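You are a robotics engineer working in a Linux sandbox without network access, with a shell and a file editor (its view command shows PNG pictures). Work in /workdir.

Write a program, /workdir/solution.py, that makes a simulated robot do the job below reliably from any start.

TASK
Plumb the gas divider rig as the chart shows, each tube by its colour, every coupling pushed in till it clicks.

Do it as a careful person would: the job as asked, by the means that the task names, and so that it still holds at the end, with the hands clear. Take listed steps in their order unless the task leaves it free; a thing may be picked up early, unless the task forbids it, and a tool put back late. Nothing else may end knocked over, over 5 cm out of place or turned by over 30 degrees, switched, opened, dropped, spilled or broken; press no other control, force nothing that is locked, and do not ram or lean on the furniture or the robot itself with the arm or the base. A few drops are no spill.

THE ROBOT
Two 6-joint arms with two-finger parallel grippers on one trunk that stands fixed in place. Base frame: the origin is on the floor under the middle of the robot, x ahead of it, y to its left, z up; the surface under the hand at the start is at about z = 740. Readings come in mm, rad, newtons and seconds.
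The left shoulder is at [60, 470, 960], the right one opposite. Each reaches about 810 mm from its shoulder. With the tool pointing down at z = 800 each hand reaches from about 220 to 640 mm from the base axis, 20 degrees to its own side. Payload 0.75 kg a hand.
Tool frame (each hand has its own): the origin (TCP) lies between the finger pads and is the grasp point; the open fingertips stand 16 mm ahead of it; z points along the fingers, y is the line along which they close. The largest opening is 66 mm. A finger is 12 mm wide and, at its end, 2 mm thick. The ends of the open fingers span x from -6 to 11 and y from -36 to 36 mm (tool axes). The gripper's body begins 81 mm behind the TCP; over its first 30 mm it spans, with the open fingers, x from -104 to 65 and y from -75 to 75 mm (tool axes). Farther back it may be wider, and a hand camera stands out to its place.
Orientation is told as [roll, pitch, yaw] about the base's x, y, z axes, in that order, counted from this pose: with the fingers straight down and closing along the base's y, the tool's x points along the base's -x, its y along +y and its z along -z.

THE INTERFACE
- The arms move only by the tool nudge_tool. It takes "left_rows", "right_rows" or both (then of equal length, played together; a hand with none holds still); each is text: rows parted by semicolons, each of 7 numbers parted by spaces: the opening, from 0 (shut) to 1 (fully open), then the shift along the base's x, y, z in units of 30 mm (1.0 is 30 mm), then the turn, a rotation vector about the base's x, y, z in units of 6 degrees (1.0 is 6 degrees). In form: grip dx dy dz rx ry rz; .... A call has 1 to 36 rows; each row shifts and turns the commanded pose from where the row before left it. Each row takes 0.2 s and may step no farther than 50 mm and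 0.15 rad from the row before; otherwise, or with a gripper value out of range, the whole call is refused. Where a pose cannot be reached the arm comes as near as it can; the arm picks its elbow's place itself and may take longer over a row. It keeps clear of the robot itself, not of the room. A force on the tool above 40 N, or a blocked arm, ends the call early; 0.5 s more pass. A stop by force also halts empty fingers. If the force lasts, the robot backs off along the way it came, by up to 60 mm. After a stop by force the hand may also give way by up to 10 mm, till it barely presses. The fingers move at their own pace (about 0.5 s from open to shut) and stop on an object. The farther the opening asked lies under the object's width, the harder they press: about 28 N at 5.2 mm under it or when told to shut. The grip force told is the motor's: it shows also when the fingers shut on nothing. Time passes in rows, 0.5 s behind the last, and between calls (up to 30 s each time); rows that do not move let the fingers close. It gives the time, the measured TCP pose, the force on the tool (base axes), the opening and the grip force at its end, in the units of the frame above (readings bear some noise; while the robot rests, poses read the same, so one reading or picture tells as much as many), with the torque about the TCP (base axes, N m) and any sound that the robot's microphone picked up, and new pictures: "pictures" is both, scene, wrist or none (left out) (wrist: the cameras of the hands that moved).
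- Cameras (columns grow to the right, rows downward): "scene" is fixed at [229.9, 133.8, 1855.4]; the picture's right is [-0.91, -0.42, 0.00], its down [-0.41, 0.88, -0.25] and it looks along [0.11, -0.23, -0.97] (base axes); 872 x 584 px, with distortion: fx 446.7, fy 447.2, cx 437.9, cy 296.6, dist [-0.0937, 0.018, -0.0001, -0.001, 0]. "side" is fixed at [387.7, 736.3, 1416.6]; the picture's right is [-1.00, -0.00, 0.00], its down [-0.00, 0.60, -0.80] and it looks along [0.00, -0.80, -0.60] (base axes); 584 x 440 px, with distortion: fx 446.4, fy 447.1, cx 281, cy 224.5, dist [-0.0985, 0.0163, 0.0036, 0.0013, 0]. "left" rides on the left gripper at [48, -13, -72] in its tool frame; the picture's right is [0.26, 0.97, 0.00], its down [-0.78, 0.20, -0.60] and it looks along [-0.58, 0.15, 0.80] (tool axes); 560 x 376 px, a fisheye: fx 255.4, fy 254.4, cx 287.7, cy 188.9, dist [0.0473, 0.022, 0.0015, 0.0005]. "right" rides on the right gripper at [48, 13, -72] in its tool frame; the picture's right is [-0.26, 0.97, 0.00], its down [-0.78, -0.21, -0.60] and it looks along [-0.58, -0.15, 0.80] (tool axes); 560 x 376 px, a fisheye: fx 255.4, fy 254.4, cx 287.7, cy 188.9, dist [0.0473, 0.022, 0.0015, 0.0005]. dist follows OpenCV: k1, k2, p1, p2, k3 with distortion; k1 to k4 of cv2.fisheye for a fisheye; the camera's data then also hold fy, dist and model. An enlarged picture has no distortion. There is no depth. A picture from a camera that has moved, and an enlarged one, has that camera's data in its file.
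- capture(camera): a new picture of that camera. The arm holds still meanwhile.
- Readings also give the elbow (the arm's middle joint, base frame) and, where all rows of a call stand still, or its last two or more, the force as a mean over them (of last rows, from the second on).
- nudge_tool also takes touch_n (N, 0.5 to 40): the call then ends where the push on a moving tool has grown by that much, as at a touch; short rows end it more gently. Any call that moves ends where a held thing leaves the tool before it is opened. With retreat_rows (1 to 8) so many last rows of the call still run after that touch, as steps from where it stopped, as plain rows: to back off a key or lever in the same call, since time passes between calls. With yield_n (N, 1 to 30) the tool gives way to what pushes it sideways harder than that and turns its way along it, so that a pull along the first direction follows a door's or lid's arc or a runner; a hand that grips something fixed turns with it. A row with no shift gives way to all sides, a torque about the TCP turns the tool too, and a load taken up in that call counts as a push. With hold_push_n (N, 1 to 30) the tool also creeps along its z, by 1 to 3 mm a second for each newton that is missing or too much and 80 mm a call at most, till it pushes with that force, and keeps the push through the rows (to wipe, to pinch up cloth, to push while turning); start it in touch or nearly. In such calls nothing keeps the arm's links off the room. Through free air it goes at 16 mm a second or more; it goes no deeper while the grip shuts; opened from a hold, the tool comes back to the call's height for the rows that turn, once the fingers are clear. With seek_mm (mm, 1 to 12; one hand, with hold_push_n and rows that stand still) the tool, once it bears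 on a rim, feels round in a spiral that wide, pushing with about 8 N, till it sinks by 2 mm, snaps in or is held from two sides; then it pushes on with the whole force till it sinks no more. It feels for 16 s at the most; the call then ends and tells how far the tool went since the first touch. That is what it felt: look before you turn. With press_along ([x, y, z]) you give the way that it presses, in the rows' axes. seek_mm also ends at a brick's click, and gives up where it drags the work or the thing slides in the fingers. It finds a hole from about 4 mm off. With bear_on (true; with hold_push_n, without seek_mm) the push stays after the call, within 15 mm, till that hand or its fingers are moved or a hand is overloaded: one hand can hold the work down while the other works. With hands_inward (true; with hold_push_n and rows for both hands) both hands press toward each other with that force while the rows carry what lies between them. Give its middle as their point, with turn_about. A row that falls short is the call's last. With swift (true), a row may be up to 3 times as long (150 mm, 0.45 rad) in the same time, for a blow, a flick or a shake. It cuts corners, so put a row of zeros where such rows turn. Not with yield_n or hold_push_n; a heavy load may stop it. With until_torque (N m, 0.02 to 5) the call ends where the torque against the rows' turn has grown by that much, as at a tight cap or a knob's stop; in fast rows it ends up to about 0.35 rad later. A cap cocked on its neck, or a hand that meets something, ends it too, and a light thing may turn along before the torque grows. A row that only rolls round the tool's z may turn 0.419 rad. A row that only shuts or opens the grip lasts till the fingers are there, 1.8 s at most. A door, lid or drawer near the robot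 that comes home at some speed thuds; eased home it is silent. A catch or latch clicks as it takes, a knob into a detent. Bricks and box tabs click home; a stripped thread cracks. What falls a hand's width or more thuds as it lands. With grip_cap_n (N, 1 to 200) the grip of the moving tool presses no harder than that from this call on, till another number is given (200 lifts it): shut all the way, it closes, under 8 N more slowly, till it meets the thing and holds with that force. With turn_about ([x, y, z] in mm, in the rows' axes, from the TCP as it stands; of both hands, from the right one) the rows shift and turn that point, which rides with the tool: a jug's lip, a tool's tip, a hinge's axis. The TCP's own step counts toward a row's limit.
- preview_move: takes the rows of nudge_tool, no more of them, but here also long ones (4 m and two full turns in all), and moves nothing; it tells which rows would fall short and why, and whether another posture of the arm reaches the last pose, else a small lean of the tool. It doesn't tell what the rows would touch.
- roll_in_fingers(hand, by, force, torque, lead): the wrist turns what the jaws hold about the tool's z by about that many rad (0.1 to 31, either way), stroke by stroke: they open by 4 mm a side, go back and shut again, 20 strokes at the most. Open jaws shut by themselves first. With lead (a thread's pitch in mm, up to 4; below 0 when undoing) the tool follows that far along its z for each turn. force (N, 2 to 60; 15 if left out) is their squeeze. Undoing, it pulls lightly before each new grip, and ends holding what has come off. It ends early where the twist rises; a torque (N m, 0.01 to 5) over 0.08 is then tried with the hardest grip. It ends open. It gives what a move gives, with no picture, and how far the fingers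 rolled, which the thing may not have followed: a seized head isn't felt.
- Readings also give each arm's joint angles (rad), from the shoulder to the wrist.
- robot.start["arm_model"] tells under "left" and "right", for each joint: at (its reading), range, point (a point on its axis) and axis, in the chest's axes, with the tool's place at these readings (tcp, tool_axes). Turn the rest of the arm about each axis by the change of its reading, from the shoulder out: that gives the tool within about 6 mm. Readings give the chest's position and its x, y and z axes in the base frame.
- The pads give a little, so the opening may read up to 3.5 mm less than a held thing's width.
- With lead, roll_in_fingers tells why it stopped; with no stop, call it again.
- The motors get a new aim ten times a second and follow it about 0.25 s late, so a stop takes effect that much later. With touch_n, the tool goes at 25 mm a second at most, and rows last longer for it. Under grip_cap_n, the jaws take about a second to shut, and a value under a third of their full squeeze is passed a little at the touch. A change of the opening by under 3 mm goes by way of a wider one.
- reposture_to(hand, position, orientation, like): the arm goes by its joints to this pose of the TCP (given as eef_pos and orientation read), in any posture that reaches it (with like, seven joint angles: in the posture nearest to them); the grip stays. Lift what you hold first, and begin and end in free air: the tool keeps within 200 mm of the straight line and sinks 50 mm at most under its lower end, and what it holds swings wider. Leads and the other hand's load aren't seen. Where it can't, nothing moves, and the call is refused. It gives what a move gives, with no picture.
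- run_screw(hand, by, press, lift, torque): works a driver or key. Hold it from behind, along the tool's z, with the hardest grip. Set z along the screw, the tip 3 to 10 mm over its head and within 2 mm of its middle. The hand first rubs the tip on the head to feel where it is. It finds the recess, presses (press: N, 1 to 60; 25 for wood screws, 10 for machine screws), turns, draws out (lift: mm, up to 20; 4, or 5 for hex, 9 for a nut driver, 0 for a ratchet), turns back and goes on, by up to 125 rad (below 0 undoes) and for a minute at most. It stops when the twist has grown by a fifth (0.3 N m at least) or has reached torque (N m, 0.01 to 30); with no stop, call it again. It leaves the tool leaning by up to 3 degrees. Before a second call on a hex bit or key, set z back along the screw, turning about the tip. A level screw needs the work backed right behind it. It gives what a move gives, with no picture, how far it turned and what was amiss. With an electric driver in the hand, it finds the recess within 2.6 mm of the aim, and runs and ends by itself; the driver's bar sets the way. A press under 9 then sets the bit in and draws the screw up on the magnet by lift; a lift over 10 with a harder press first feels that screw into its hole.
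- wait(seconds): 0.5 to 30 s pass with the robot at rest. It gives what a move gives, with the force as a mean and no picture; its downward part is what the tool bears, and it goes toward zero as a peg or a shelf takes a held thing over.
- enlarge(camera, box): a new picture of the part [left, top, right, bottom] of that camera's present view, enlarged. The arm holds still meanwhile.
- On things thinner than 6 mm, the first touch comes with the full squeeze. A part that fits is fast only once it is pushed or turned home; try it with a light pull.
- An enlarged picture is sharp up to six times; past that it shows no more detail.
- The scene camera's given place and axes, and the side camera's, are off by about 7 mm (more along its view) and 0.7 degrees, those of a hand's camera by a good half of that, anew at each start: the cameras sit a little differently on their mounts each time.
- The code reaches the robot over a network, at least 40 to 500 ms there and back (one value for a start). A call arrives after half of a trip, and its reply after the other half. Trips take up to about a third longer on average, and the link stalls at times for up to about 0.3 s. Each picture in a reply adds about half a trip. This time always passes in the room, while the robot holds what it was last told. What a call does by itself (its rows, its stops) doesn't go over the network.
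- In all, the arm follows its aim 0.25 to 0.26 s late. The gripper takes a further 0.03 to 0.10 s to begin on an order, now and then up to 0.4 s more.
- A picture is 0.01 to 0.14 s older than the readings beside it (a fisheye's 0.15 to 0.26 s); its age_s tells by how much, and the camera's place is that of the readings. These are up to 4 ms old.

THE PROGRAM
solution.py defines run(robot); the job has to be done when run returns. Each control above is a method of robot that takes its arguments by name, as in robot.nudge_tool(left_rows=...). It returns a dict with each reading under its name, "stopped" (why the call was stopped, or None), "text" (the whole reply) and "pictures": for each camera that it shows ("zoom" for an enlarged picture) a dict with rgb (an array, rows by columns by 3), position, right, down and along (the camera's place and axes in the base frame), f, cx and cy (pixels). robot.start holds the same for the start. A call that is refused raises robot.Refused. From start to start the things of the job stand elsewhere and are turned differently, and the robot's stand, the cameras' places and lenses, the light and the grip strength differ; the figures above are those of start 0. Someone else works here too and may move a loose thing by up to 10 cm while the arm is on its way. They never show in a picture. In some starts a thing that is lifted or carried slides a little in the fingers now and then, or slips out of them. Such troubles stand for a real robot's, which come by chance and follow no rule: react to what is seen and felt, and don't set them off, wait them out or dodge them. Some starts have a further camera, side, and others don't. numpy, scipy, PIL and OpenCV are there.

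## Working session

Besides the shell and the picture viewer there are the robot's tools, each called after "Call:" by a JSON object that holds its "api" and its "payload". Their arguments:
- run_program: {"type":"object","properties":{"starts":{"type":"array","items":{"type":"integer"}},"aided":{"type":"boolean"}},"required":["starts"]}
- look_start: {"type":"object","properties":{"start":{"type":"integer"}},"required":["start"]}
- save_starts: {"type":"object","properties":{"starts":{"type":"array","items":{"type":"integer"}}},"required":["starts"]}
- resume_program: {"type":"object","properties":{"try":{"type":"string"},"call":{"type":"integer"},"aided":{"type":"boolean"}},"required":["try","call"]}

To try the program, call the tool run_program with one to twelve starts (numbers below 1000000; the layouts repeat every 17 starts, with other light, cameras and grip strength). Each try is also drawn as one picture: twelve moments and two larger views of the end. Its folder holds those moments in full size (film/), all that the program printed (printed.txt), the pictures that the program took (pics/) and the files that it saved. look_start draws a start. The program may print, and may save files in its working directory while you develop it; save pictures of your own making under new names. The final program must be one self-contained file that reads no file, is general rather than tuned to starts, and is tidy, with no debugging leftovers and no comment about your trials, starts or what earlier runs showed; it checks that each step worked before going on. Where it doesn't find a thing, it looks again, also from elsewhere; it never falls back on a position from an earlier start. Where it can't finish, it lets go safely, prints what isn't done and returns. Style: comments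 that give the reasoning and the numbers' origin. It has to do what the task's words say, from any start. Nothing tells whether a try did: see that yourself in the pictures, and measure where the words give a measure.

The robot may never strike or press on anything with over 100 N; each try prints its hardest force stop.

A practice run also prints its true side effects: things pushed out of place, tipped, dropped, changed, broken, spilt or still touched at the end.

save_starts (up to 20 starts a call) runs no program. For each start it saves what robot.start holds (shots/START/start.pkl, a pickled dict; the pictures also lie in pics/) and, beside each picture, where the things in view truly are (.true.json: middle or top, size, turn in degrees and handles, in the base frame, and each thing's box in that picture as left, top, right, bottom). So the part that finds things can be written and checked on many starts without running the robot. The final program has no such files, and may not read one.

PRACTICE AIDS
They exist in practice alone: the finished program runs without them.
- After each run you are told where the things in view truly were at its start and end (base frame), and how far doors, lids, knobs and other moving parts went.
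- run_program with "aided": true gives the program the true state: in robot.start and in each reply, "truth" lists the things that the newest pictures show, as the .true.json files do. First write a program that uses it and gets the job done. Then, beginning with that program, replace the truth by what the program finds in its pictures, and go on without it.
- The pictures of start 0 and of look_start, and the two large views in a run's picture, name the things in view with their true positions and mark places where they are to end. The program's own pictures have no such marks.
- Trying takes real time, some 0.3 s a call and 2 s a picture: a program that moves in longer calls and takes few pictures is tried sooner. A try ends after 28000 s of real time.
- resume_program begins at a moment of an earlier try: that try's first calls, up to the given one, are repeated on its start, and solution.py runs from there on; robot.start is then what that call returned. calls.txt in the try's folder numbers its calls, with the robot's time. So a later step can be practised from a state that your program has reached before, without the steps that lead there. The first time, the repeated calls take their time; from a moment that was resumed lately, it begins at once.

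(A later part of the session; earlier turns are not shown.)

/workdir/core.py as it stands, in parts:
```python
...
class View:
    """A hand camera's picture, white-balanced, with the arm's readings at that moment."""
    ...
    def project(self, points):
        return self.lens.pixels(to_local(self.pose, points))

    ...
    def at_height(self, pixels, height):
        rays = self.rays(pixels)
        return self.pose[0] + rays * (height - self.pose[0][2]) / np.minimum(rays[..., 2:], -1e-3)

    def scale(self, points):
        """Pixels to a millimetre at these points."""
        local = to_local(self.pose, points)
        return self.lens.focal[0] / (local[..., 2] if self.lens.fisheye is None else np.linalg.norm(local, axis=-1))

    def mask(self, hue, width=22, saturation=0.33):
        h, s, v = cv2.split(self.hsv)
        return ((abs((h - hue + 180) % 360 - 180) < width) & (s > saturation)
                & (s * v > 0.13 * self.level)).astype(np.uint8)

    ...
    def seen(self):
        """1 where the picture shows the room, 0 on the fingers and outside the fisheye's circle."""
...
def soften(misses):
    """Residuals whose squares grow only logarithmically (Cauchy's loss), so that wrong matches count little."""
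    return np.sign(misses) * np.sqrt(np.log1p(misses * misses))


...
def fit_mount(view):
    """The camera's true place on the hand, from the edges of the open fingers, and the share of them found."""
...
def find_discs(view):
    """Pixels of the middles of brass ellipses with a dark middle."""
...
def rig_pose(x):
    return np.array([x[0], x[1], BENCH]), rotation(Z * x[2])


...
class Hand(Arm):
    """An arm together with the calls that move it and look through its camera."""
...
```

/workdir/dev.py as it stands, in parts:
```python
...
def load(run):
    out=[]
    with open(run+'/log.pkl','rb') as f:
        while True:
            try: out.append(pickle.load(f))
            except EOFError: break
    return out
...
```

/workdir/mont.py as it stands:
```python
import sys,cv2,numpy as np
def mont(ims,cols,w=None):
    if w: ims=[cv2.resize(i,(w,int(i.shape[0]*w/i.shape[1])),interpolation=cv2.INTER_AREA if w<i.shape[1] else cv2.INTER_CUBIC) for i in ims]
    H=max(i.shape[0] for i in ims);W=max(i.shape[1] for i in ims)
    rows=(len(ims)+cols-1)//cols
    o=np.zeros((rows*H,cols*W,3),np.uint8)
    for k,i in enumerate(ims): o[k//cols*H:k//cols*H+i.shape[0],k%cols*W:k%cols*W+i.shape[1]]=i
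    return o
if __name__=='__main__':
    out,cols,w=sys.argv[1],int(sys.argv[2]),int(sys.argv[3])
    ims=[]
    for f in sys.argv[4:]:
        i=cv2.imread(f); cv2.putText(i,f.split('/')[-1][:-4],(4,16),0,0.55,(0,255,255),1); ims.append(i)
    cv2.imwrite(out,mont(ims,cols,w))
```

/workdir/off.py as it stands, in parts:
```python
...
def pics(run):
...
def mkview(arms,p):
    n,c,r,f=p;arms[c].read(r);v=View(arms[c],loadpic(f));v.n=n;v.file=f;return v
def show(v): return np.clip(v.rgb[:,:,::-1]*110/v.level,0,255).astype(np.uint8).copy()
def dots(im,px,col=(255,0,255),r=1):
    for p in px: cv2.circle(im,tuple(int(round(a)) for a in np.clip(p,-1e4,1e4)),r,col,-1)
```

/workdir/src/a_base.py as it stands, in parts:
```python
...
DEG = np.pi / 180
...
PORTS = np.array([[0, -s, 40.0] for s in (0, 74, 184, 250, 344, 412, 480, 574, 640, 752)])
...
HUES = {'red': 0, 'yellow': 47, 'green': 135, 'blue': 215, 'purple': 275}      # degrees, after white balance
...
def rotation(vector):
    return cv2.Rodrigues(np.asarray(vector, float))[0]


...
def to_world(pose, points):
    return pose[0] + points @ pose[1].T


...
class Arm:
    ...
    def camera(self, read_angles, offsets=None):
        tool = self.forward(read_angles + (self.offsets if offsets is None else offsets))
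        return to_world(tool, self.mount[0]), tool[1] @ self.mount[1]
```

Call:
{"api": "run_program", "payload": {"starts": [1,9,10,12], "aided": true}}

```text
start 1: the program ran to its end; ended at 105 s after 31 calls; force stops 0; side effects: none; picture: runs/008_start1/film.png
truly, at the start (base frame, mm): yellow tube middle [292.0, 6.0, 743.0]; yellow coupling middle [411.0, 78.0, 747.0], turned -76.0 degrees; yellow coupling middle [431.0, 1.0, 747.0], turned -76.0 degrees; red tube middle [295.0, 200.0, 743.0]; red coupling middle [403.0, 289.0, 747.0], turned -67.0 degrees; red coupling middle [434.0, 216.0, 747.0], turned -67.0 degrees; blue tube middle [331.0, -248.0, 743.0]; blue coupling middle [457.0, -188.0, 747.0], turned -82.0 degrees; blue coupling middle [469.0, -267.0, 747.0], turned -82.0 degrees; green tube middle [347.0, -443.0, 743.0]; green coupling middle [470.0, -377.0, 747.0], turned -78.0 degrees; green coupling middle [486.0, -455.0, 747.0], turned -78.0 degrees; purple tube middle [316.0, -286.0, 744.0]; purple coupling middle [443.0, -229.0, 747.0], turned -79.0 degrees; purple coupling middle [455.0, -308.0, 747.0], turned -80.0 degrees
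truly, at the end (base frame, mm): yellow tube middle [292.0, 6.0, 743.0]; yellow coupling middle [411.0, 78.0, 747.0], turned -76.0 degrees; yellow coupling middle [431.0, 1.0, 747.0], turned -76.0 degrees; red tube middle [295.0, 200.0, 743.0]; red coupling middle [434.0, 216.0, 747.0], turned -67.0 degrees; blue tube middle [331.0, -248.0, 743.0]; blue coupling middle [457.0, -188.0, 747.0], turned -82.0 degrees; blue coupling middle [469.0, -267.0, 747.0], turned -82.0 degrees; green tube middle [347.0, -443.0, 743.0]; green coupling middle [470.0, -377.0, 747.0], turned -78.0 degrees; green coupling middle [486.0, -455.0, 747.0], turned -78.0 degrees; purple tube middle [316.0, -286.0, 744.0]; purple coupling middle [443.0, -229.0, 747.0], turned -79.0 degrees; purple coupling middle [455.0, -308.0, 747.0], turned -80.0 degrees; peg board middle [428.0, 780.0, 750.0], turned -90.0 degrees

start 9: the program ran to its end; ended at 99 s after 29 calls; force stops 0; side effects: none; picture: runs/008_start9/film.png
truly, at the start (base frame, mm): yellow tube middle [343.0, 51.0, 743.0]; yellow coupling middle [482.0, 69.0, 747.0], turned -99.0 degrees; yellow coupling middle [469.0, -10.0, 747.0], turned -99.0 degrees; red tube middle [324.0, 239.0, 743.0]; red coupling middle [464.0, 249.0, 747.0], turned -103.0 degrees; red coupling middle [446.0, 171.0, 747.0], turned -103.0 degrees; blue tube middle [360.0, -142.0, 744.0]; blue coupling middle [498.0, -117.0, 747.0], turned -96.0 degrees; blue coupling middle [489.0, -197.0, 747.0], turned -96.0 degrees; green tube middle [362.0, -468.0, 743.0]; green coupling middle [462.0, -370.0, 747.0], turned -62.0 degrees; green coupling middle [499.0, -441.0, 747.0], turned -62.0 degrees; purple tube middle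 [387.0, -201.0, 743.0]; purple coupling middle [521.0, -164.0, 747.0], turned -91.0 degrees; purple coupling middle [520.0, -244.0, 747.0], turned -91.0 degrees
truly, at the end (base frame, mm): yellow tube middle [343.0, 51.0, 743.0]; yellow coupling middle [482.0, 69.0, 747.0], turned -99.0 degrees; yellow coupling middle [469.0, -10.0, 747.0], turned -99.0 degrees; red tube middle [324.0, 239.0, 743.0]; red coupling middle [464.0, 249.0, 747.0], turned -103.0 degrees; red coupling middle [446.0, 171.0, 747.0], turned -103.0 degrees; blue tube middle [360.0, -142.0, 744.0]; blue coupling middle [498.0, -117.0, 747.0], turned -96.0 degrees; blue coupling middle [489.0, -197.0, 747.0], turned -96.0 degrees; green tube middle [362.0, -468.0, 743.0]; green coupling middle [462.0, -370.0, 747.0], turned -62.0 degrees; green coupling middle [499.0, -441.0, 747.0], turned -62.0 degrees; purple tube middle [387.0, -201.0, 743.0]; purple coupling middle [521.0, -164.0, 747.0], turned -91.0 degrees; purple coupling middle [520.0, -244.0, 747.0], turned -91.0 degrees

start 10: the program ran to its end; ended at 120 s after 34 calls; force stops 0; side effects: none; picture: runs/008_start10/film.png
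truly, at the start (base frame, mm): yellow tube middle [342.0, 145.0, 744.0]; yellow coupling middle [481.0, 141.0, 747.0], turned -106.0 degrees; yellow coupling middle [457.0, 64.0, 747.0], turned -109.0 degrees; red tube middle [384.0, 262.0, 744.0]; red coupling middle [496.0, 345.0, 747.0], turned -70.0 degrees; red coupling middle [523.0, 270.0, 747.0], turned -70.0 degrees; blue tube middle [371.0, 32.0, 743.0]; blue coupling middle [516.0, 8.0, 747.0], turned -130.0 degrees; blue coupling middle [465.0, -53.0, 747.0], turned -130.0 degrees; green tube middle [294.0, -255.0, 744.0]; green coupling middle [433.0, -212.0, 747.0], turned -86.0 degrees; green coupling middle [423.0, -310.0, 747.0], turned -97.0 degrees; purple tube middle [401.0, -286.0, 743.0]; purple coupling middle [530.0, -233.0, 747.0], turned -83.0 degrees; purple coupling middle [538.0, -312.0, 747.0], turned -84.0 degrees
truly, at the end (base frame, mm): yellow tube middle [342.0, 145.0, 744.0]; yellow coupling middle [481.0, 141.0, 747.0], turned -106.0 degrees; yellow coupling middle [457.0, 64.0, 747.0], turned -109.0 degrees; red tube middle [384.0, 262.0, 744.0]; red coupling middle [496.0, 345.0, 747.0], turned -70.0 degrees; red coupling middle [523.0, 270.0, 747.0], turned -70.0 degrees; blue tube middle [371.0, 32.0, 743.0]; blue coupling middle [516.0, 8.0, 747.0], turned -130.0 degrees; blue coupling middle [465.0, -53.0, 747.0], turned -130.0 degrees; green tube middle [294.0, -255.0, 744.0]; green coupling middle [433.0, -212.0, 747.0], turned -86.0 degrees; green coupling middle [423.0, -310.0, 747.0], turned -97.0 degrees; purple tube middle [401.0, -286.0, 743.0]; purple coupling middle [530.0, -233.0, 747.0], turned -83.0 degrees; purple coupling middle [538.0, -312.0, 747.0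], turned -84.0 degrees; peg board middle [428.0, 830.0, 750.0], turned -90.0 degrees

start 12: the program ran to its end; ended at 107 s after 32 calls; force stops 0; side effects: none; picture: runs/008_start12/film.png
truly, at the start (base frame, mm): yellow tube middle [275.0, 174.0, 744.0]; yellow coupling middle [409.0, 140.0, 747.0], turned -120.0 degrees; yellow coupling middle [374.0, 73.0, 747.0], turned -118.0 degrees; red tube middle [289.0, 236.0, 744.0]; red coupling middle [425.0, 273.0, 747.0], turned -92.0 degrees; red coupling middle [421.0, 196.0, 747.0], turned -92.0 degrees; blue tube middle [317.0, -13.0, 744.0]; blue coupling middle [439.0, 72.0, 747.0], turned -88.0 degrees; blue coupling middle [442.0, -8.0, 747.0], turned -88.0 degrees; green tube middle [342.0, -317.0, 743.0]; green coupling middle [482.0, -318.0, 747.0], turned -107.0 degrees; green coupling middle [459.0, -394.0, 747.0], turned -107.0 degrees; purple tube middle [290.0, -87.0, 743.0]; purple coupling middle [427.0, -61.0, 747.0], turned -96.0 degrees; purple coupling middle [420.0, -140.0, 747.0], turned -96.0 degrees
truly, at the end (base frame, mm): yellow tube middle [275.0, 174.0, 744.0]; yellow coupling middle [409.0, 140.0, 747.0], turned -120.0 degrees; yellow coupling middle [374.0, 73.0, 747.0], turned -118.0 degrees; red tube middle [289.0, 236.0, 744.0]; red coupling middle [425.0, 273.0, 747.0], turned -92.0 degrees; red coupling middle [421.0, 196.0, 747.0], turned -92.0 degrees; blue tube middle [317.0, -13.0, 744.0]; blue coupling middle [439.0, 72.0, 747.0], turned -88.0 degrees; blue coupling middle [442.0, -8.0, 747.0], turned -88.0 degrees; green tube middle [342.0, -317.0, 743.0]; green coupling middle [482.0, -318.0, 747.0], turned -107.0 degrees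; green coupling middle [459.0, -394.0, 747.0], turned -107.0 degrees; purple tube middle [290.0, -87.0, 743.0]; purple coupling middle [427.0, -61.0, 747.0], turned -96.0 degrees; purple coupling middle [420.0, -140.0, 747.0], turned -96.0 degrees
```

```bash
cd /workdir; cut -c1-230 runs/008_start1/dbg.txt; for s in 9 10 12; do grep -v '^    \|^posture' runs/008_start$s/dbg.txt; done
```

```text
[ 45.43333453 -12.20837827 -69.24892291] 1.0
    1 left [ 319.   501.5 1006. ] err [-1.1  1.3  6.1] [-1.3  0.3  0.1] q [  8  -6 107  -1  79   8] dq [ 22  -2 -19 -22  29  24] band [ 3 15  8  2  4  2] F [11.1  0.6  5.4] 66.0   4.3
[ 49.69903661  14.63355121 -74.21084017] 1.0
    2 right [ 316.2 -498.7 1000.8] err [-3.9  1.1  0.9] [ 1.   0.6 -0.1] q [ -7  -6 108   1  79  -7] dq [-10  -5   2  16  17 -11] band [ 3 15  8  2  4  2] F [-0.8  1.3  6.7] 66.0   7.8
    3 left [288.4 130.5 976.4] err [-1.6  0.5 -3.6] [ 0.6 -0.2 -0.2] q [-64  11  99  20  52 -48] dq [-7  4  7 11 -2 -8] band [ 3 15  8  2  4  2] F [-5.7 12.9 -2.5] 0.0   11.5
row left []
    4 left [331.1 219.  982. ] err [ 1.1 -1.   2. ] [-0.2  0.   0.4] q [-46   6 101   6  59 -24] dq [ 1  2 -9 -1  5 -5] band [ 3 15  8  2  4  2] F [ 7.2 -7.8 -1.9] 0.0   13.6
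row left []
    5 left [259.4  61.2 975.8] err [-0.6  1.2 -4.2] [ 0.6 -0.4 -0.3] q [-74  19  90  28  53 -62] dq [-4  4 11 12 -5 -5] band [ 3 15  8  2  4  2] F [-3.1 12.8 -0.8] 0.0   16.1
row left [0, 1, 2, 6, 7, 8]
    6 left [347.3  43.2 938. ] err [ 0.5 -0.1 -2. ] [-0.2  0.7  0.4] q [-61  31  79  18  51 -36] dq [  5   5  -3 -13   1   3] band [ 3 15  8  2  4  2] F [-9.5 14.4 -1.7] 0.0   18.4
posture [0, 1, 2] [1.9 1.9 1.7] [568.3 273.3] [-0.5  0.2  0.2 -0.7 -2.6 -1.4 -2.7  0.1 -0.1 -0.1  0.   0.   0.   0.   0.   0.   0.   0.   0. ]
    7 left [367.  215.5 933.2] err [-0.7  0.4  3.2] [-0.2 -0.3 -0.1] q [-43  18  97   9  59 -32] dq [  0 -10   3   0   1   2] band [ 3 15  8  2  4  2] F [ 11.4 -11.3  -1.4] 0.0   20.9
posture [4, 5, 6] [2.3 2.3 2.9] [567.4 277.2] [-0.4  0.1 -0.3  0.1 -2.2 -1.6 -3.2  0.1 -0.1 -0.1  0.   0.   0.   0.   0.   0.   0.   0.   0. ]
    8 left [396.7 160.  879.8] err [ 0.1  1.7 -0.2] [ 0.1  0.5 -0.3] q [-48  24 106  33  24 -15] dq [  8  -2   0 -37   1  44] band [ 3 15  8  2  4  2] F [ 1.3 -4.   6.5] 0.0   23.7
posture [0, 1] [1.1 0.5] [567.5 276.7] [-0.3  0.1 -0.1 -0.2 -2.2 -1.4 -3.2  0.1 -0.  -0.1  0.   0.   0.   0.   0.   0.   0.   0.   0. ]
    9 left [428.5  88.7 856. ] err [ 2.1  1.2 -4. ] [ 1.6 -0.2  0.7] q [ -55   41   85   46   39 -109] dq [ -4  20 -20   8  32  -3] band [ 3 15  8  2  4  2] F [-7.3 12.6  1.4] 0.0   28.5
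posture [3, 4] [1.7 1.5] [568.4 275.3] [-0.4  0.2  0.1 -0.5 -2.3 -1.3 -3.   0.1 -0.1 -0.1  0.   0.   0.   0.   0.   0.   0.   0.   0. ]
skip posture -150 400 120 1.645110829354798 112.05667386742675
    10 left [454.4 -51.1 820.4] err [-1.7  2.8 -4.6] [-0.   0.8  0.4] q [-59  70  34  26  58 -50] dq [  3  -5  21 -10  -8  -5] band [ 3 15  8  2  4  2] F [-16.3  26.7   1.7] 0.0   32.1
posture [1, 2, 7, 8] [0.8 1.1 3.7 4.1] [567.5 276. ] [-0.4  0.1 -0.1 -0.1 -2.3 -1.5 -3.1  0.1 -0.1 -0.1  0.   0.   0.   0.   0.   0.   0.   0.   0. ]
    11 left [456.3 124.7 825.5] err [-0.2 -2.   0.5] [-0.   0.3 -0.4] q [-51  49  74  37  54 -54] dq [-1  2 -8 -9  3 15] band [ 3 15  8  2  4  2] F [ 12.7 -16.8  -4.3] 0.0   35.1
posture [0, 4, 5] [1.2 0.7 0.6] [567.3 276.3] [-0.4  0.1 -0.1 -0.2 -2.3 -1.4 -3.1  0.1 -0.1 -0.1  0.   0.   0.   0.   0.   0.   0.   0.   0. ]
    12 left [ 322.9  497.7 1012.4] err [ 2.8 -2.5 12.5] [-1.1 -0.4  0.8] q [  7  -6 106   1  81   9] dq [  4  -3 -40 -19  39  -7] band [ 3 15  8  2  4  2] F [10.3  0.1 -0.5] 0.0   39.6
    13 right [ 292.6 -132.7  975.8] err [ 2.6 -2.7 -4.2] [-0.9 -0.6 -0.1] q [ 63  11  99 -20  52  48] dq [ -2   7   7 -20  -2   8] band [ 3 15  8  2  4  2] F [ -5.1 -10.9   0. ] 0.0   43.2
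row right [0, 1, 2, 3, 6, 7, 8, 9]
    14 right [ 345.4 -245.8  940.6] err [-2.7 -2.9  0.6] [ 0.2  0.5 -0.2] q [ 41   3 117  -6  36  14] dq [ -6 -12   8  16   7 -12] band [ 3 15  8  2  4  2] F [ 9.6 10.5 -0.4] 0.0   46.4
posture [1, 2, 7, 8, 9] [5.1 4.7 3.9 3.9 3.9] [566.8 275.3] [-0.4  0.  -0.1 -0.2 -2.3 -1.4 -3.1  0.1 -0.1 -0.1 -0.3  0.  -0.5 -1.3  1.2  2.8 -0.  -0.1  0.1]
    15 right [ 363.4 -413.3  933.5] err [1.5 1.9 3.5] [ 0.6 -0.6  0.3] q [ 11   1 117   2  51  -3] dq [ -1  -7  -4  12  -1 -11] band [ 3 15  8  2  4  2] F [-10.8  -0.6  -3. ] 0.0   49.4
posture [3, 4, 5, 6] [3.  3.6 4.7 5.3] [567.5 276.3] [-0.4  0.1 -0.2 -0.1 -2.3 -1.4 -3.1  0.1 -0.  -0.1  0.   0.3 -0.5 -1.6  0.9  3.4  0.2 -0.1  0.1]
    16 right [ 390.3 -355.1  878. ] err [-2.3 -0.8 -2. ] [0.2 0.8 0.2] q [ 16   7 130  28  12 -65] dq [ -7   2   2  28  14 -31] band [ 3 15  8  2  4  2] F [-1.1 -3.4  4.4] 0.0   53.7
posture [8, 9] [0.8 1.5] [567.6 276.9] [-0.4  0.2 -0.2 -0.1 -2.3 -1.4 -3.1  0.1 -0.  -0.1 -0.1  0.4 -0.6 -1.6  0.9  3.2  0.1 -0.2  0.1]
    17 right [ 426.7 -283.4  861.4] err [2.5 0.8 1.4] [-1.9  0.1 -0.6] q [ 34  20 118 -56  17 109] dq [ 15   9 -25  39  49 -39] band [ 3 15  8  2  4  2] F [-8.4 -8.   2.2] 0.0   62.2
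posture [4, 5, 6] [0.6 0.8 1. ] [567.5 276.6] [-0.4  0.2 -0.2 -0.1 -2.3 -1.4 -3.1  0.1 -0.  -0.1 -0.1  0.3 -0.4 -1.6  0.8  3.2  0.2 -0.2  0.1]
    18 right [414.6 -75.4 855.3] err [-0.5 -1.  -4.7] [ 0.1 -0.1 -0.3] q [ 59  42  84 -47  41 110] dq [  1   7   8 -15  -8  23] band [ 3 15  8  2  4  2] F [ -6.4 -12.9   2.7] 0.0   65.7
posture [1, 2, 3, 4] [1.3 1.1 0.9 1. ] [567.4 276.5] [-0.4  0.1 -0.2 -0.2 -2.3 -1.4 -3.1  0.1 -0.1 -0.1 -0.1  0.3 -0.4 -1.5  0.8  3.2  0.1 -0.3  0.1]
    19 right [ 451.6 -147.1  819.8] err [-3.  -2.3 -5.2] [-0.2  1.3 -0. ] q [ 45  40  92 -31  26  53] dq [ -4   5   3  40   2 -36] band [ 3 15  8  2  4  2] F [ 8.8  9.4 -6.9] 0.0   69.8
posture [1, 2, 3, 7, 8] [0.9 0.7 1.6 1.8 2. ] [567.5 276.1] [-0.5  0.1 -0.2 -0.1 -2.3 -1.4 -3.1  0.1 -0.  -0.1 -0.1  0.2 -0.1 -1.5  0.7  3.3  0.2 -0.3  0.1]
    20 right [ 452.3 -324.7  831.2] err [0.1 0.2 6.2] [ 0.4 -0.1  0.5] q [ 30  28 109 -44  30  52] dq [ -4 -19   2  24  -1 -34] band [ 3 15  8  2  4  2] F [10.8  7.6 -8.1] 0.0   73.0
posture [5, 6, 9] [0.7 0.6 0.2] [567.4 276. ] [-0.5  0.1 -0.2 -0.1 -2.3 -1.4 -3.1  0.1 -0.  -0.1 -0.1  0.1 -0.1 -1.5  0.7  3.3  0.2 -0.3  0.1]
    21 right [ 324.6 -495.1 1005.8] err [4.5 4.7 5.9] [ 0.2 -0.7 -0.7] q [ -6  -6 107   2  77  -8] dq [ 16   1 -21   5   8  27] band [ 3 15  8  2  4  2] F [ 2.9  0.8 -8.2] 0.0   77.4
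survey [23, 34] [0.52 1.05 1.92] [567.4 276. ] [-0.52  0.07 -0.19 -0.12 -2.29 -1.43 -3.1   0.13 -0.03 -0.07 -0.06  0.11 -0.09 -1.54  0.68  3.3   0.17 -0.33  0.07]
real 90.74917936325073 13.340743864
    22 left [374.1 319.9 900.7] err [-3.4 -0.1  0.7] [0.5 0.1 0. ] q [-26  15 107   4  55  -9] dq [ -9  -7   6  10   6 -15] band [ 3 15  8  2  4  2] F [-11.6   6.5   0.8] 0.0   81.3
    23 left [378.  189.1 896.3] err [ 0.5 -0.9 -3.7] [ 0.1  0.  -0.4] q [-43  28  89   5  60 -25] dq [-1  9  0  1 -8  4] band [ 3 15  8  2  4  2] F [-11.7  12.6  -1.6] 0.0   83.4
    24 left [378.7  61.6 895.3] err [ 1.2  1.6 -4.7] [ 0.8 -0.1  0.4] q [-49  40  71  -8  59 -27] dq [ -1   9  -1  15  -1 -15] band [ 3 15  8  2  4  2] F [-11.4  13.5  -0.2] 0.0   85.6
    25 left [378.6 -39.3 897.8] err [ 1.2  0.7 -2.2] [-0.1 -0.2  0.1] q [-55  57  41  -6  71 -36] dq [  1  -1  10   2 -12   0] band [ 3 15  8  2  4  2] F [-16.8  24.8  -4. ] 0.0   87.9
    26 left [ 320.7  498.8 1011.3] err [ 0.6 -1.4 11.4] [-1.3 -0.3 -0.1] q [  7  -6 107   1  81  11] dq [ 13  -8 -31 -24  37  19] band [ 3 15  8  2  4  2] F [-0.4 -1.2 -9.9] 0.0   92.7
    27 right [ 372.7 -460.9  897.8] err [-4.8 -0.9 -2.2] [0.2 0.6 0.3] q [  1   9 115   3  52 -19] dq [ -5  -4  13   5   3 -14] band [ 3 15  8  2  4  2] F [ 1.3 -0.2  7.1] 0.0   94.7
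    28 right [ 381.6 -331.1  900.9] err [ 4.1 -1.1  0.9] [-0.2 -0.6  0. ] q [ 24  14 107   0  53   7] dq [ -3   4  -8 -10  -3   2] band [ 3 15  8  2  4  2] F [-10.8  -7.   -1.6] 0.0   96.8
    29 right [ 379.2 -201.2  897.9] err [ 1.8 -1.2 -2.1] [-0.5 -0.   0.1] q [41 26 91 -1 58 24] dq [-2  7 -3 -7  1 -1] band [ 3 15  8  2  4  2] F [-10.1  -8.9  -0.8] 0.0   99.2
    30 right [376.9 -98.6 896.7] err [-0.6  1.4 -3.3] [-0.5  0.1 -0.6] q [46 34 80 14 54 22] dq [  6   9  -5 -10   0  21] band [ 3 15  8  2  4  2] F [ -9.4 -10.2   0.7] 0.0   101.1
    31 right [ 320.3 -498.5 1007.7] err [0.2 1.3 7.8] [ 1.2 -0.4 -0. ] q [ -7  -6 107   3  78 -11] dq [-11  -8 -19  22  23 -15] band [ 3 15  8  2  4  2] F [ 3.9  1.  -9.1] 0.0   104.8
real 123.01318883895874 13.620971865
[ 49.01299227 -12.95470827 -71.19363629] 1.0
[ 44.50399512  13.04575878 -60.15617853] 1.0
row left [0, 1, 2, 5, 6, 7, 8]
skip posture -150 400 120 1.6826735359260312 112.05667386742675
row right [0, 1, 2, 6, 7, 8, 9]
survey [30, 33] [0.48 0.91 2.41] [562.8 285.2] [ 0.07 -0.87 -0.11  0.17  2.78 -0.06  3.75  0.11  0.14  0.08 -0.82 -0.39  0.38  3.51 -0.99 -4.2   0.19 -0.31 -0.1 ]
real 83.43700098991394 12.52011571
real 116.30631971359253 12.812808312
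[ 47.88312297 -11.10663682 -71.08665434] 1.0
[ 46.91092582   7.66435821 -73.04108764] 0.984375
row left []
row left []
row left [0, 1, 2, 3, 7, 8, 9]
row right []
row right []
row right [0, 1, 5, 6, 7, 8, 9]
survey [33, 24] [0.55 2.43 5.38] [558.3 339.4] [ 0.82  0.97 -0.37  0.52 -1.3   1.24  0.89 -0.39 -0.23  0.01  0.01 -0.1   0.05  2.27 -1.99  3.44  0.14 -0.03  0.08]
real 106.27329468727112 15.151913489
real 139.48763227462769 15.503377201
[ 47.27267411 -13.88179349 -75.65046609] 1.0
[ 46.32752351  12.42078909 -75.41159729] 1.0
row left [0, 1, 2, 5, 6, 7, 8]
row right []
row right []
row right [0, 1, 2, 3, 5, 6, 7, 8, 9]
survey [30, 28] [0.39 0.86 1.07] [515.5 331.1] [-0.08  0.71 -0.49  0.46 -2.64 -1.12 -0.59  0.08  0.1  -0.02 -0.1   0.1  -0.1  -0.01 -0.2   0.76  0.25 -0.14  0.02]
real 92.47119903564453 11.507471894
real 125.95994997024536 11.784789471
```

```bash
cd /workdir && cat >> off.py <<'E'
class Fake:
    def __init__(s,st): s.start=st
def hands_of(run,st,cal=True):
    H={h:Hand(Fake(st),h) for h in('left','right')};rig=None
    if cal:
        c=pickle.load(open(run+'/cal.pkl','rb'));rig=c['rig']
        for h in H:H[h].offsets,H[h].mount=c[h]
    else:
        for h in H:H[h].mount=fit_mount(View(H[h],st['pictures'][h]))[0]
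    return H,rig
def truths(lg,upto=1e9):
    T={}
    for l in lg:
        if l[0]>upto:break
        for t in l[3].get('truth',[]):
            if 'coupling' in t['name']:
                a=np.radians(t['yaw']+90);T[(t['name'].split()[0],tuple(t['centre']))]=(np.array(t['centre'])-4*np.array([np.cos(a),np.sin(a),0]),a)
    return T
E
cat > t5.py <<'E'
from off import *
run='runs/008_start10'
st,lg,P=pics(run);H,rig=hands_of(run,st)
ims=[]
for p in P:
    if p[0]==0:continue
    v=mkview(H,p);im=show(v);d=find_discs(v);dots(im,v.project(to_world(rig,PORTS)),(255,255,0),1)
    for q in d:cv2.circle(im,tuple(q.round().astype(int)),12,(255,0,255),1)
    cv2.putText(im,str(v.n),(5,20),0,.6,(0,255,255));ims.append(im)
cv2.imwrite('v/a.png',mont([ims[i] for i in (0,1,2,3,5,6,9,10,11,12,14,15)],3))
E
python3 t5.py; grep 'posture\|row' runs/008_start10/dbg.txt
```

```text
row left []
row left []
row left [0, 1, 2, 3, 7, 8, 9]
posture [0, 1, 2, 8] [11.7  5.6  4.5  4.2] [555.8 328.2] [-0.3  0.1 -0.2  0.  -1.4  1.6  1.3 -0.1 -0.   0.   0.   0.   0.   0.   0.   0.   0.   0.   0. ]
posture [4, 5, 6, 7] [2.5 2.7 3.3 3.7] [556.5 325. ] [-0.4  0.2  0.2 -0.5 -1.7  1.6  1.6 -0.2 -0.1  0.   0.   0.   0.   0.   0.   0.   0.   0.   0. ]
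posture [0, 1, 2] [6.1 5.6 5.4] [549.9 335. ] [ 0.  -0.  -1.6  1.8 -1.3  1.   0.4 -0.2 -0.1  0.   0.   0.   0.   0.   0.   0.   0.   0.   0. ]
posture [3, 4, 5] [3.8 4.7 5.6] [550.  334.5] [-0.2  0.1 -1.8  2.5 -1.6  0.3  0.9 -0.6 -0.2  0.   0.   0.   0.   0.   0.   0.   0.   0.   0. ]
posture [5, 6, 7, 8] [6.4 6.4 6.6 7. ] [553.7 330.5] [-0.1  0.  -0.8  1.  -1.7  0.8  1.  -0.7 -0.4  0.   0.   0.   0.   0.   0.   0.   0.   0.   0. ]
posture [1, 2, 7, 8] [2.7 2.3 3.  3.3] [552.2 329.6] [ 0.3 -0.1 -0.2  0.5 -1.1  1.   0.2 -0.5 -0.2  0.   0.   0.   0.   0.   0.   0.   0.   0.   0. ]
posture [0, 1, 4, 5] [2.3 1.9 1.8 1.8] [557.2 328.3] [-0.2  0.1 -0.1  0.3 -1.2  0.9  1.  -0.2 -0.3  0.   0.   0.   0.   0.   0.   0.   0.   0.   0. ]
row right []
row right []
row right [0, 1, 5, 6, 7, 8, 9]
posture [7, 8, 9] [0.7 0.4 0.2] [559.9 338.1] [ 0.9  1.1 -0.1  0.3 -1.2  0.9  0.9 -0.3 -0.3  0.  -0.5 -0.2 -0.3  2.8 -1.6  2.6 -0.1  0.   0.1]
posture [3, 4] [6.  7.6] [558.8 340.1] [ 0.9  1.1 -0.3  0.5 -1.3  1.2  0.9 -0.4 -0.2  0.   0.   0.2 -0.4  2.2 -1.7  3.4  0.1  0.   0.1]
posture [7, 8, 9] [0.2 0.3 0.6] [559.  340.2] [ 0.9  1.1 -0.3  0.5 -1.3  1.2  0.9 -0.4 -0.2  0.  -0.   0.2 -0.4  2.2 -1.8  3.4  0.1  0.   0.1]
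posture [5, 6] [0.7 0.9] [559.1 339.6] [ 0.9  1.1 -0.3  0.4 -1.3  1.2  0.9 -0.4 -0.2  0.  -0.   0.1 -0.2  2.2 -1.9  3.4  0.1 -0.   0.1]
posture [2, 3] [0.5 0.4] [559.2 339.4] [ 0.9  1.1 -0.3  0.4 -1.3  1.2  0.9 -0.4 -0.2  0.  -0.1  0.1 -0.2  2.3 -1.9  3.4  0.1 -0.   0.1]
posture [2, 7, 8] [0.7 0.6 1.6] [558.6 339.2] [ 0.8  1.  -0.3  0.5 -1.3  1.2  0.9 -0.4 -0.2  0.  -0.  -0.1  0.   2.3 -2.   3.4  0.1 -0.   0.1]
posture [5, 9] [0.3 0.1] [558.3 339.4] [ 0.8  1.  -0.4  0.5 -1.3  1.2  0.9 -0.4 -0.2  0.   0.  -0.1  0.1  2.3 -2.   3.4  0.1 -0.   0.1]
```

View /workdir/v/a.png

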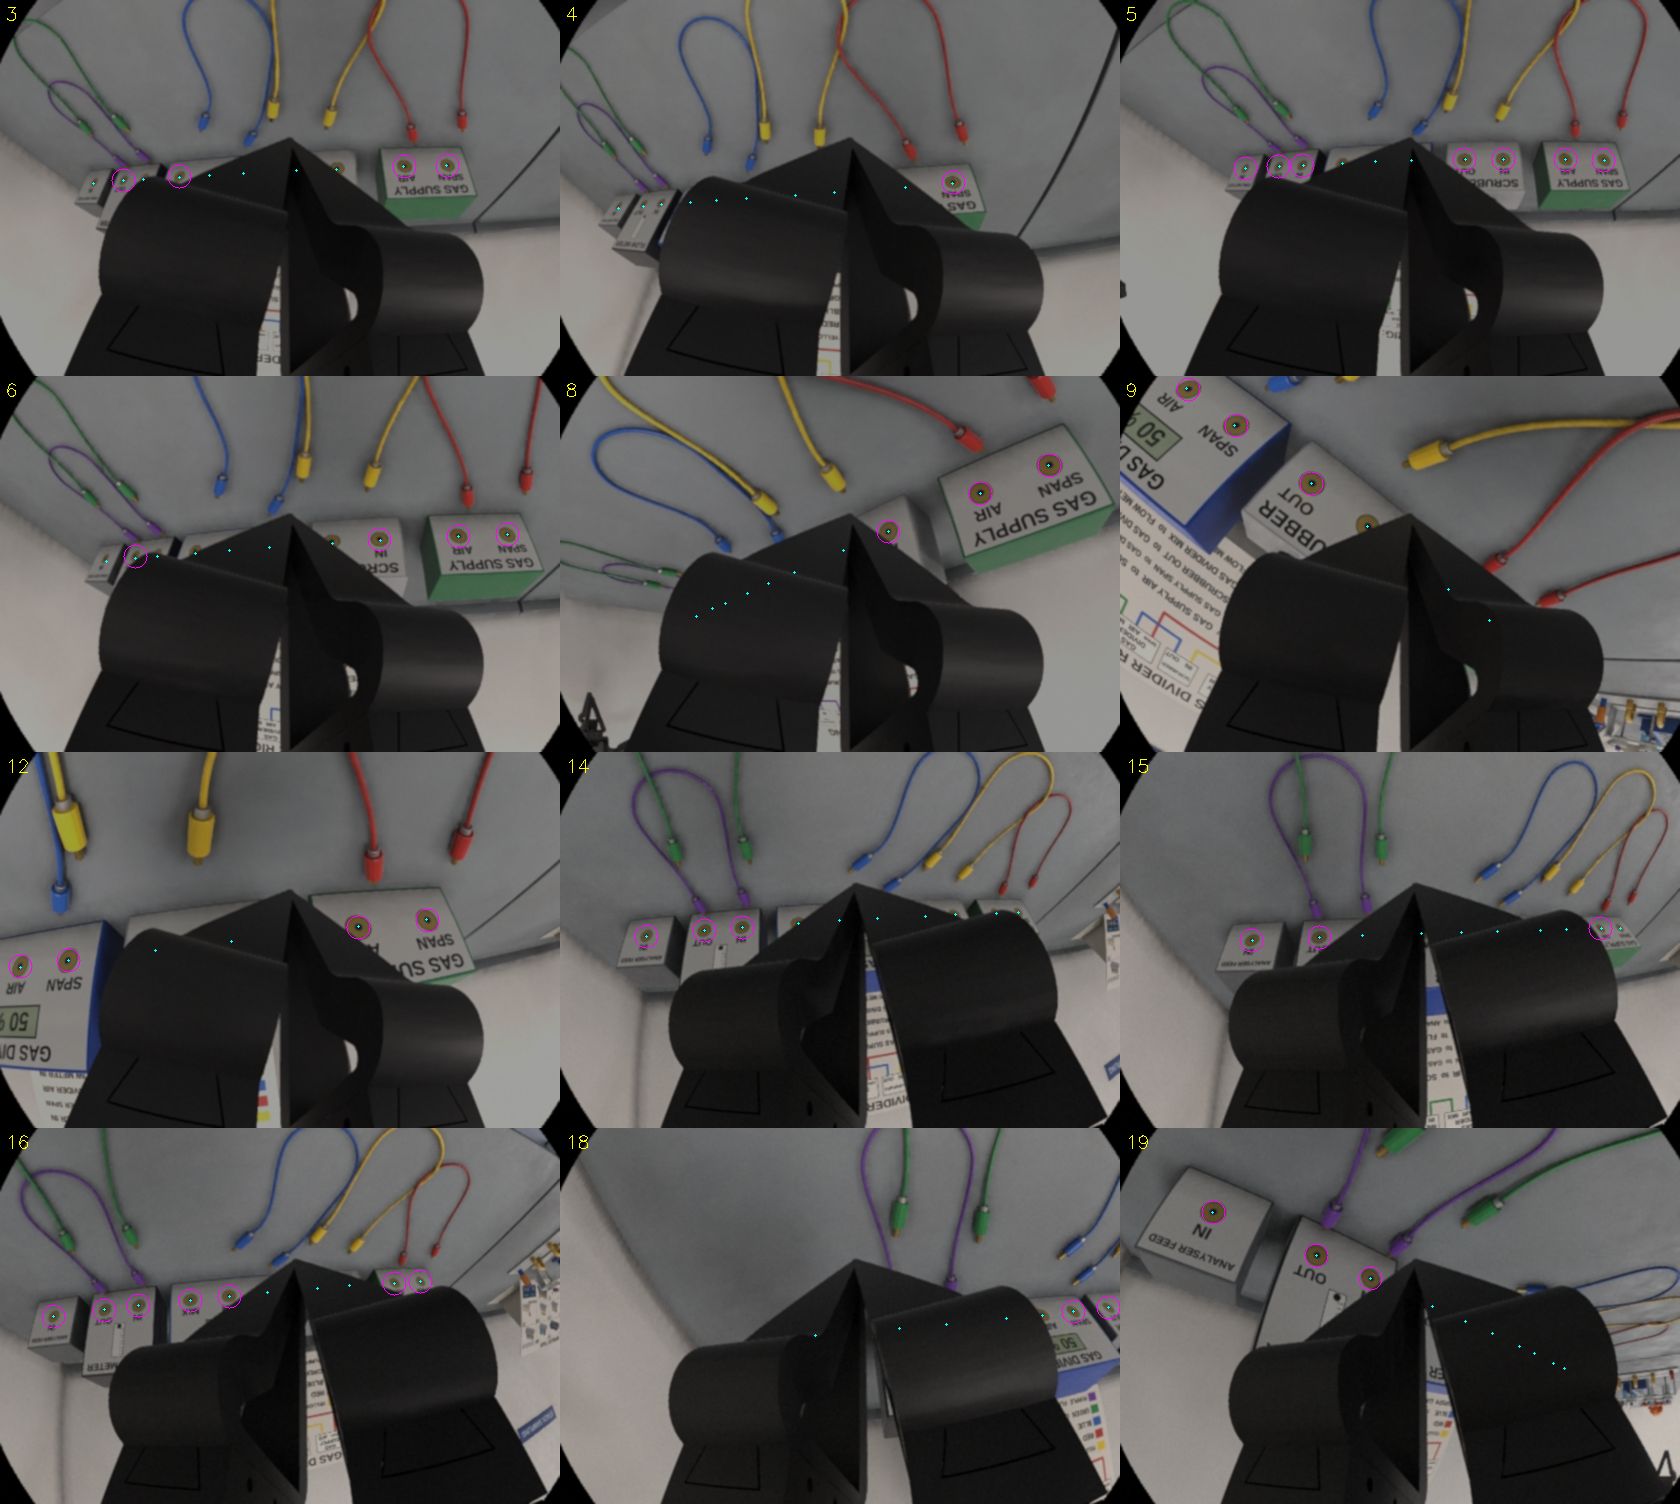

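```bash
cd /workdir && cat > t6.py <<'E'
from off import *
# per-view PnP (ports + true couplings), expressed as joint errors
def blobs(v,hue):
    m=cv2.morphologyEx(v.mask(hue),cv2.MORPH_CLOSE,np.ones((3,3)));d=cv2.distanceTransform(m,cv2.DIST_L2,5)
    ys,xs=np.nonzero(d>1.5);px=np.c_[xs,ys]
    if not len(px):return []
    sc=v.scale(v.at_height(px,747));c=np.zeros_like(m);k=d[ys,xs]>4.8*sc;c[ys[k],xs[k]]=1
    n,l,s,ce=cv2.connectedComponentsWithStats(c);sn=cv2.erode(v.seen(),np.ones((31,31)),borderValue=0)
    return [p for p in ce[1:] if sn[int(p[1]),int(p[0])]]
for run in sys.argv[1:]:
    st,lg,P=pics(run);H,rig=hands_of(run,st);T=truths(lg);V=[]
    for p in P:
        if p[1] not in H:continue
        v=mkview(H,p);v.o=[];v.p=[]
        for col,hue in HUES.items():
            for b in blobs(v,hue):
                W=v.at_height(b,747);c=min((T[k][0] for k in T if k[0]==col),key=lambda c:np.linalg.norm(c-W))
                if np.linalg.norm(c-W)<14:v.o.append((c,b))
        for d in find_discs(v):
            e=np.linalg.norm(v.project(to_world(rig,PORTS))-d,axis=1)
            if e.min()<9:v.p.append((e.argmin(),d))
        v.rgb=v.hsv=v.grey=None;V.append(v)
    def res(x,pri=True):
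        r=[]
        for i,v in enumerate(V):
            o=x[3+9*(v.arm.side<0):][:9];p,R=v.arm.camera(v.read_angles,o[:6]+(x[21+6*i:][:6] if len(x)>21 else 0));v.pose=p,R@rotation(o[6:])
            W=[c for c,b in v.o]+[to_world(rig_pose(x),PORTS[k]) for k,d in v.p]
            if W:r.append(((v.project(np.array(W))-np.array([b for c,b in v.o+v.p]))/np.array([.9]*len(v.o)+[.3]*len(v.p))[:,None]).ravel())
        r=soften(np.concatenate(r))
        return np.r_[r,x[3:21]/np.tile([2*DEG]*6+[.3*DEG]*3,2),x[21:]/(.5*DEG)] if pri else r
    x=np.r_[rig[0][:2],0,np.zeros(18)];x[3:9]=H['left'].offsets;x[12:18]=H['right'].offsets
    x=least_squares(res,x,x_scale=np.r_[100,100,[1]*19],max_nfev=30).x;print(run,np.median(abs(res(x,0))),x[:2],x[2:]/DEG)
    x=np.r_[x,np.zeros(6*len(V))];x=least_squares(res,x,x_scale=np.r_[100,100,[1]*(len(x)-2)],max_nfev=8).x;print(np.median(abs(res(x,0))),x[:2],x[2:21]/DEG)
    last={}
    for i,v in enumerate(V):
        print(v.n,v.arm.name[0],len(v.o),len(v.p),(v.read_angles/DEG).round().astype(int),np.sign(v.read_angles-last.get(v.arm.name,0)).astype(int),x[21+6*i:][:6]/DEG);last[v.arm.name]=v.read_angles
E
python3 t6.py runs/008_start10 runs/008_start9
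```

```text
runs/008_start10 0.7777778327110604 [559.28 332.83] [ 0.21  0.56 -0.02  0.22 -1.13  0.96  1.31 -0.03  0.04 -0.42 -0.27 -0.9   1.29  2.55 -2.35  3.47 -0.12 -0.19  0.08]
0.2712927732361803 [560.1  331.99] [ 0.08  0.7  -0.2   0.73 -1.19  0.29  1.25 -0.07 -0.01 -0.03 -0.16 -1.04  1.06  2.54 -1.83  3.82 -0.02 -0.16 -0.07]
0 r 4 4 [50 19 65  0 97 50] [ 1  1  1 -1  1  1] [-0.12  0.15 -0.11  0.12 -0.29  0.14]
0 l 5 4 [-52  29  60   0  92 -52] [-1  1  1 -1  1 -1] [ 0.09 -0.02  0.05 -0.13  0.01 -0.05]
3 l 7 4 [-63  11  99  20  52 -48] [-1 -1  1  1 -1  1] [ 0.02 -0.03  0.15  0.07 -0.06  0.05]
4 l 4 1 [-46   6 101   6  59 -24] [ 1 -1  1 -1  1  1] [ 0.    0.09 -0.01 -0.04 -0.13 -0.01]
5 l 8 7 [-73  19  90  28  53 -61] [-1  1 -1  1 -1 -1] [ 0.04 -0.03  0.1   0.11  0.31  0.03]
6 l 7 4 [-58  22  92  16  44 -37] [ 1  1  1 -1 -1  1] [ 0.08 -0.01 -0.04  0.05  0.03 -0.2 ]
7 l 4 4 [-37  11 105   7  54 -31] [ 1 -1  1 -1  1  1] [-0.06  0.02 -0.04 -0.   -0.09 -0.03]
8 l 3 3 [-43  17 116  31  15 -16] [-1  1  1  1 -1  1] [ 0.    0.14 -0.11  0.16 -0.02  0.1 ]
9 l 1 3 [ -52   34   97   51   31 -118] [-1  1 -1  1  1 -1] [ 0.02 -0.2  -0.07  0.01  0.04 -0.02]
10 l 3 4 [ -68   67   37   39   62 -103] [-1  1 -1 -1  1  1] [-0.03 -0.3   0.21 -0.17  0.06 -0.  ]
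11 l 5 4 [-57  58  57  28  44 -59] [ 1 -1  1 -1 -1  1] [ 0.02  0.03 -0.01  0.05 -0.07  0.09]
12 l 5 4 [-48  41  87  39  45 -59] [ 1 -1  1  1  1 -1] [ 0.06 -0.01 -0.09  0.22 -0.08 -0.14]
14 r 8 3 [ 63  11  99 -20  52  48] [ 1 -1  1 -1 -1 -1] [ 0.25 -0.07 -0.17 -0.    0.04  0.08]
15 r 6 3 [ 46   6 102  -6  59  24] [-1 -1  1  1  1 -1] [ 0.07 -0.06 -0.09  0.01 -0.04  0.03]
16 r 8 7 [ 73  19  90 -28  53  61] [ 1  1 -1 -1 -1  1] [ 0.34  0.12 -0.36 -0.06  0.19  0.23]
17 r 6 3 [ 49  11 107 -14  41  22] [-1 -1  1  1 -1 -1] [ 0.15 -0.12 -0.06 -0.04  0.15  0.06]
18 r 4 2 [ 21   5 112  -5  55   8] [-1 -1  1  1  1 -1] [-0.15 -0.21  0.12 -0.14  0.01 -0.11]
19 r 2 3 [ 27  11 124   0  13 -33] [ 1  1  1  1 -1 -1] [-0.12 -0.37  0.27 -0.15  0.18 -0.08]
20 r 3 2 [ 42  25 110 -55  25 109] [ 1  1 -1 -1  1  1] [ 0.07 -0.14  0.29  0.03 -0.07 -0.03]
21 r 4 2 [ 62  50  69 -46  49 104] [ 1  1 -1  1  1 -1] [-0.03  0.3  -0.1   0.03 -0.11  0.  ]
22 r 7 3 [ 50  47  79 -31  35  52] [-1 -1  1  1 -1 -1] [-0.07  0.25 -0.07  0.13  0.01  0.09]
23 r 0 2 [ 38  34 100 -44  38  52] [-1 -1  1 -1  1  1] [0.1  0.01 0.22 0.14 0.05 0.05]
25 l 2 3 [-27  13 108   4  52 -14] [ 1 -1  1 -1  1  1] [-0.06 -0.04 -0.03 -0.13 -0.   -0.07]
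26 l 3 3 [-44  27  91   4  57 -31] [-1  1 -1  1  1 -1] [-0.05  0.13 -0.08 -0.01 -0.08 -0.03]
27 l 2 3 [-51  39  73 -10  55 -31] [-1  1 -1 -1 -1 -1] [-0.11  0.2  -0.1  -0.08 -0.02  0.14]
28 l 4 2 [-57  55  43  -7  66 -41] [-1  1 -1  1  1 -1] [ 0.01  0.01  0.12 -0.17  0.12  0.21]
30 r 2 3 [  1   8 115   0  54 -19] [-1 -1  1  1  1 -1] [-0.36 -0.01  0.07 -0.15 -0.12 -0.22]
31 r 0 3 [ 25  13 109  -4  55   7] [ 1  1 -1 -1  1  1] [-0.08 -0.04  0.06  0.05  0.02 -0.01]
32 r 2 1 [42 25 93 -5 60 26] [ 1  1 -1 -1  1  1] [ 0.03  0.02 -0.    0.01 -0.03  0.02]
33 r 2 2 [46 33 81 10 56 22] [ 1  1 -1  1 -1 -1] [-0.09  0.09 -0.    0.2  -0.11 -0.02]
runs/008_start9 0.559240129786269 [561.95 281.92] [-0.26 -1.2  -0.08  0.13  2.84 -0.08  3.69  0.07 -0.02  0.02 -0.86 -0.82  1.12  3.62 -1.19 -4.01 -0.17 -0.09  0.03]
0.2513046295093983 [560.59 281.78] [-0.   -1.14 -0.08  0.09  2.61 -0.12  3.6   0.08  0.    0.15 -0.76 -1.03  1.18  3.23 -1.   -3.59 -0.06  0.09 -0.03]
0 r 6 4 [39 13 69  0 98 39] [1 1 1 1 1 1] [ 0.08  0.03 -0.07  0.19 -0.15  0.03]
0 l 3 3 [-55  42  39   0 100 -55] [-1  1  1 -1  1 -1] [ 0.04 -0.05 -0.02  0.04  0.06 -0.09]
3 l 8 7 [-64  11  99  20  52 -48] [-1 -1  1  1 -1  1] [-0.01  0.04 -0.08  0.06  0.01 -0.1 ]
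4 l 9 6 [-60  29  83  16  47 -45] [ 1  1 -1 -1 -1  1] [-0.05  0.06 -0.11  0.09  0.06 -0.04]
5 l 7 4 [-42  17  98   4  57 -40] [ 1 -1  1 -1  1  1] [-0.05 -0.14  0.1  -0.06  0.12 -0.06]
6 l 3 2 [-46  23 108  27  21 -22] [-1  1  1  1 -1  1] [-0.12 -0.03  0.1   0.05 -0.07  0.08]
7 l 3 3 [ -54   39   86   42   38 -117] [-1  1 -1  1  1 -1] [ 0.04 -0.09  0.12  0.03 -0.18  0.14]
8 l 6 5 [-58  68  37  21  56 -58] [-1  1 -1 -1  1  1] [-0.02  0.06 -0.18  0.13  0.11 -0.13]
9 l 4 3 [-50  48  77  33  51 -62] [ 1 -1  1  1 -1 -1] [-0.05  0.01 -0.05 -0.    0.11  0.03]
11 r 10 7 [ 63  11  99 -20  52  48] [ 1 -1  1 -1 -1  1] [ 0.34  0.15 -0.21 -0.07  0.27  0.12]
12 r 9 7 [ 41   4 114  -9  39  19] [-1 -1  1  1 -1 -1] [ 0.17 -0.08 -0.15 -0.07  0.24  0.07]
13 r 5 4 [ 13   2 116  -4  53   7] [-1 -1  1  1  1 -1] [-0.2  -0.34  0.05  0.1   0.08 -0.22]
14 r 4 3 [ 18   7 129  23  13 -57] [ 1  1  1  1 -1 -1] [-0.25 -0.25  0.17 -0.11 -0.08 -0.08]
15 r 3 3 [ 36  21 118 -60  18 115] [ 1  1 -1 -1  1  1] [ 0.11 -0.22  0.24  0.14  0.18  0.09]
16 r 4 3 [ 60  43  81 -51  43 116] [ 1  1 -1  1  1  1] [ 0.06  0.13  0.15  0.06 -0.05  0.09]
17 r 5 4 [ 47  41  90 -36  28  61] [-1 -1  1  1 -1 -1] [-0.05  0.2   0.04 -0.06 -0.11 -0.04]
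18 r 5 2 [ 32  30 108 -49  31  59] [-1 -1  1 -1  1 -1] [-0.17  0.18  0.03  0.   -0.15 -0.04]
20 l 5 3 [-25  14 107  -1  54 -16] [ 1 -1  1 -1  1  1] [-0.02 -0.11  0.17 -0.02  0.05  0.06]
21 l 4 4 [-42  26  90   0  59 -33] [-1  1 -1  1  1 -1] [-0.02  0.08 -0.01 -0.   -0.07 -0.03]
22 l 4 3 [-48  39  72 -13  57 -34] [-1  1 -1 -1 -1 -1] [ 0.07  0.1   0.01 -0.13 -0.09  0.21]
23 l 3 3 [-55  56  42 -11  69 -43] [-1  1 -1  1  1 -1] [ 0.1   0.07 -0.04 -0.01 -0.1   0.15]
25 r 3 2 [  2   9 114  -2  54 -11] [-1 -1  1  1  1 -1] [-0.2  -0.18  0.03 -0.   -0.03 -0.08]
26 r 1 2 [ 26  14 108  -5  54  14] [ 1  1 -1 -1  1  1] [ 0.02 -0.04 -0.07  0.04  0.01  0.03]
27 r 4 3 [43 26 91 -7 59 33] [ 1  1 -1 -1  1  1] [ 0.    0.22 -0.09  0.04 -0.17 -0.1 ]
28 r 3 2 [47 34 80  9 55 30] [ 1  1 -1  1 -1 -1] [ 0.04  0.13 -0.04 -0.06 -0.11 -0.1 ]
```

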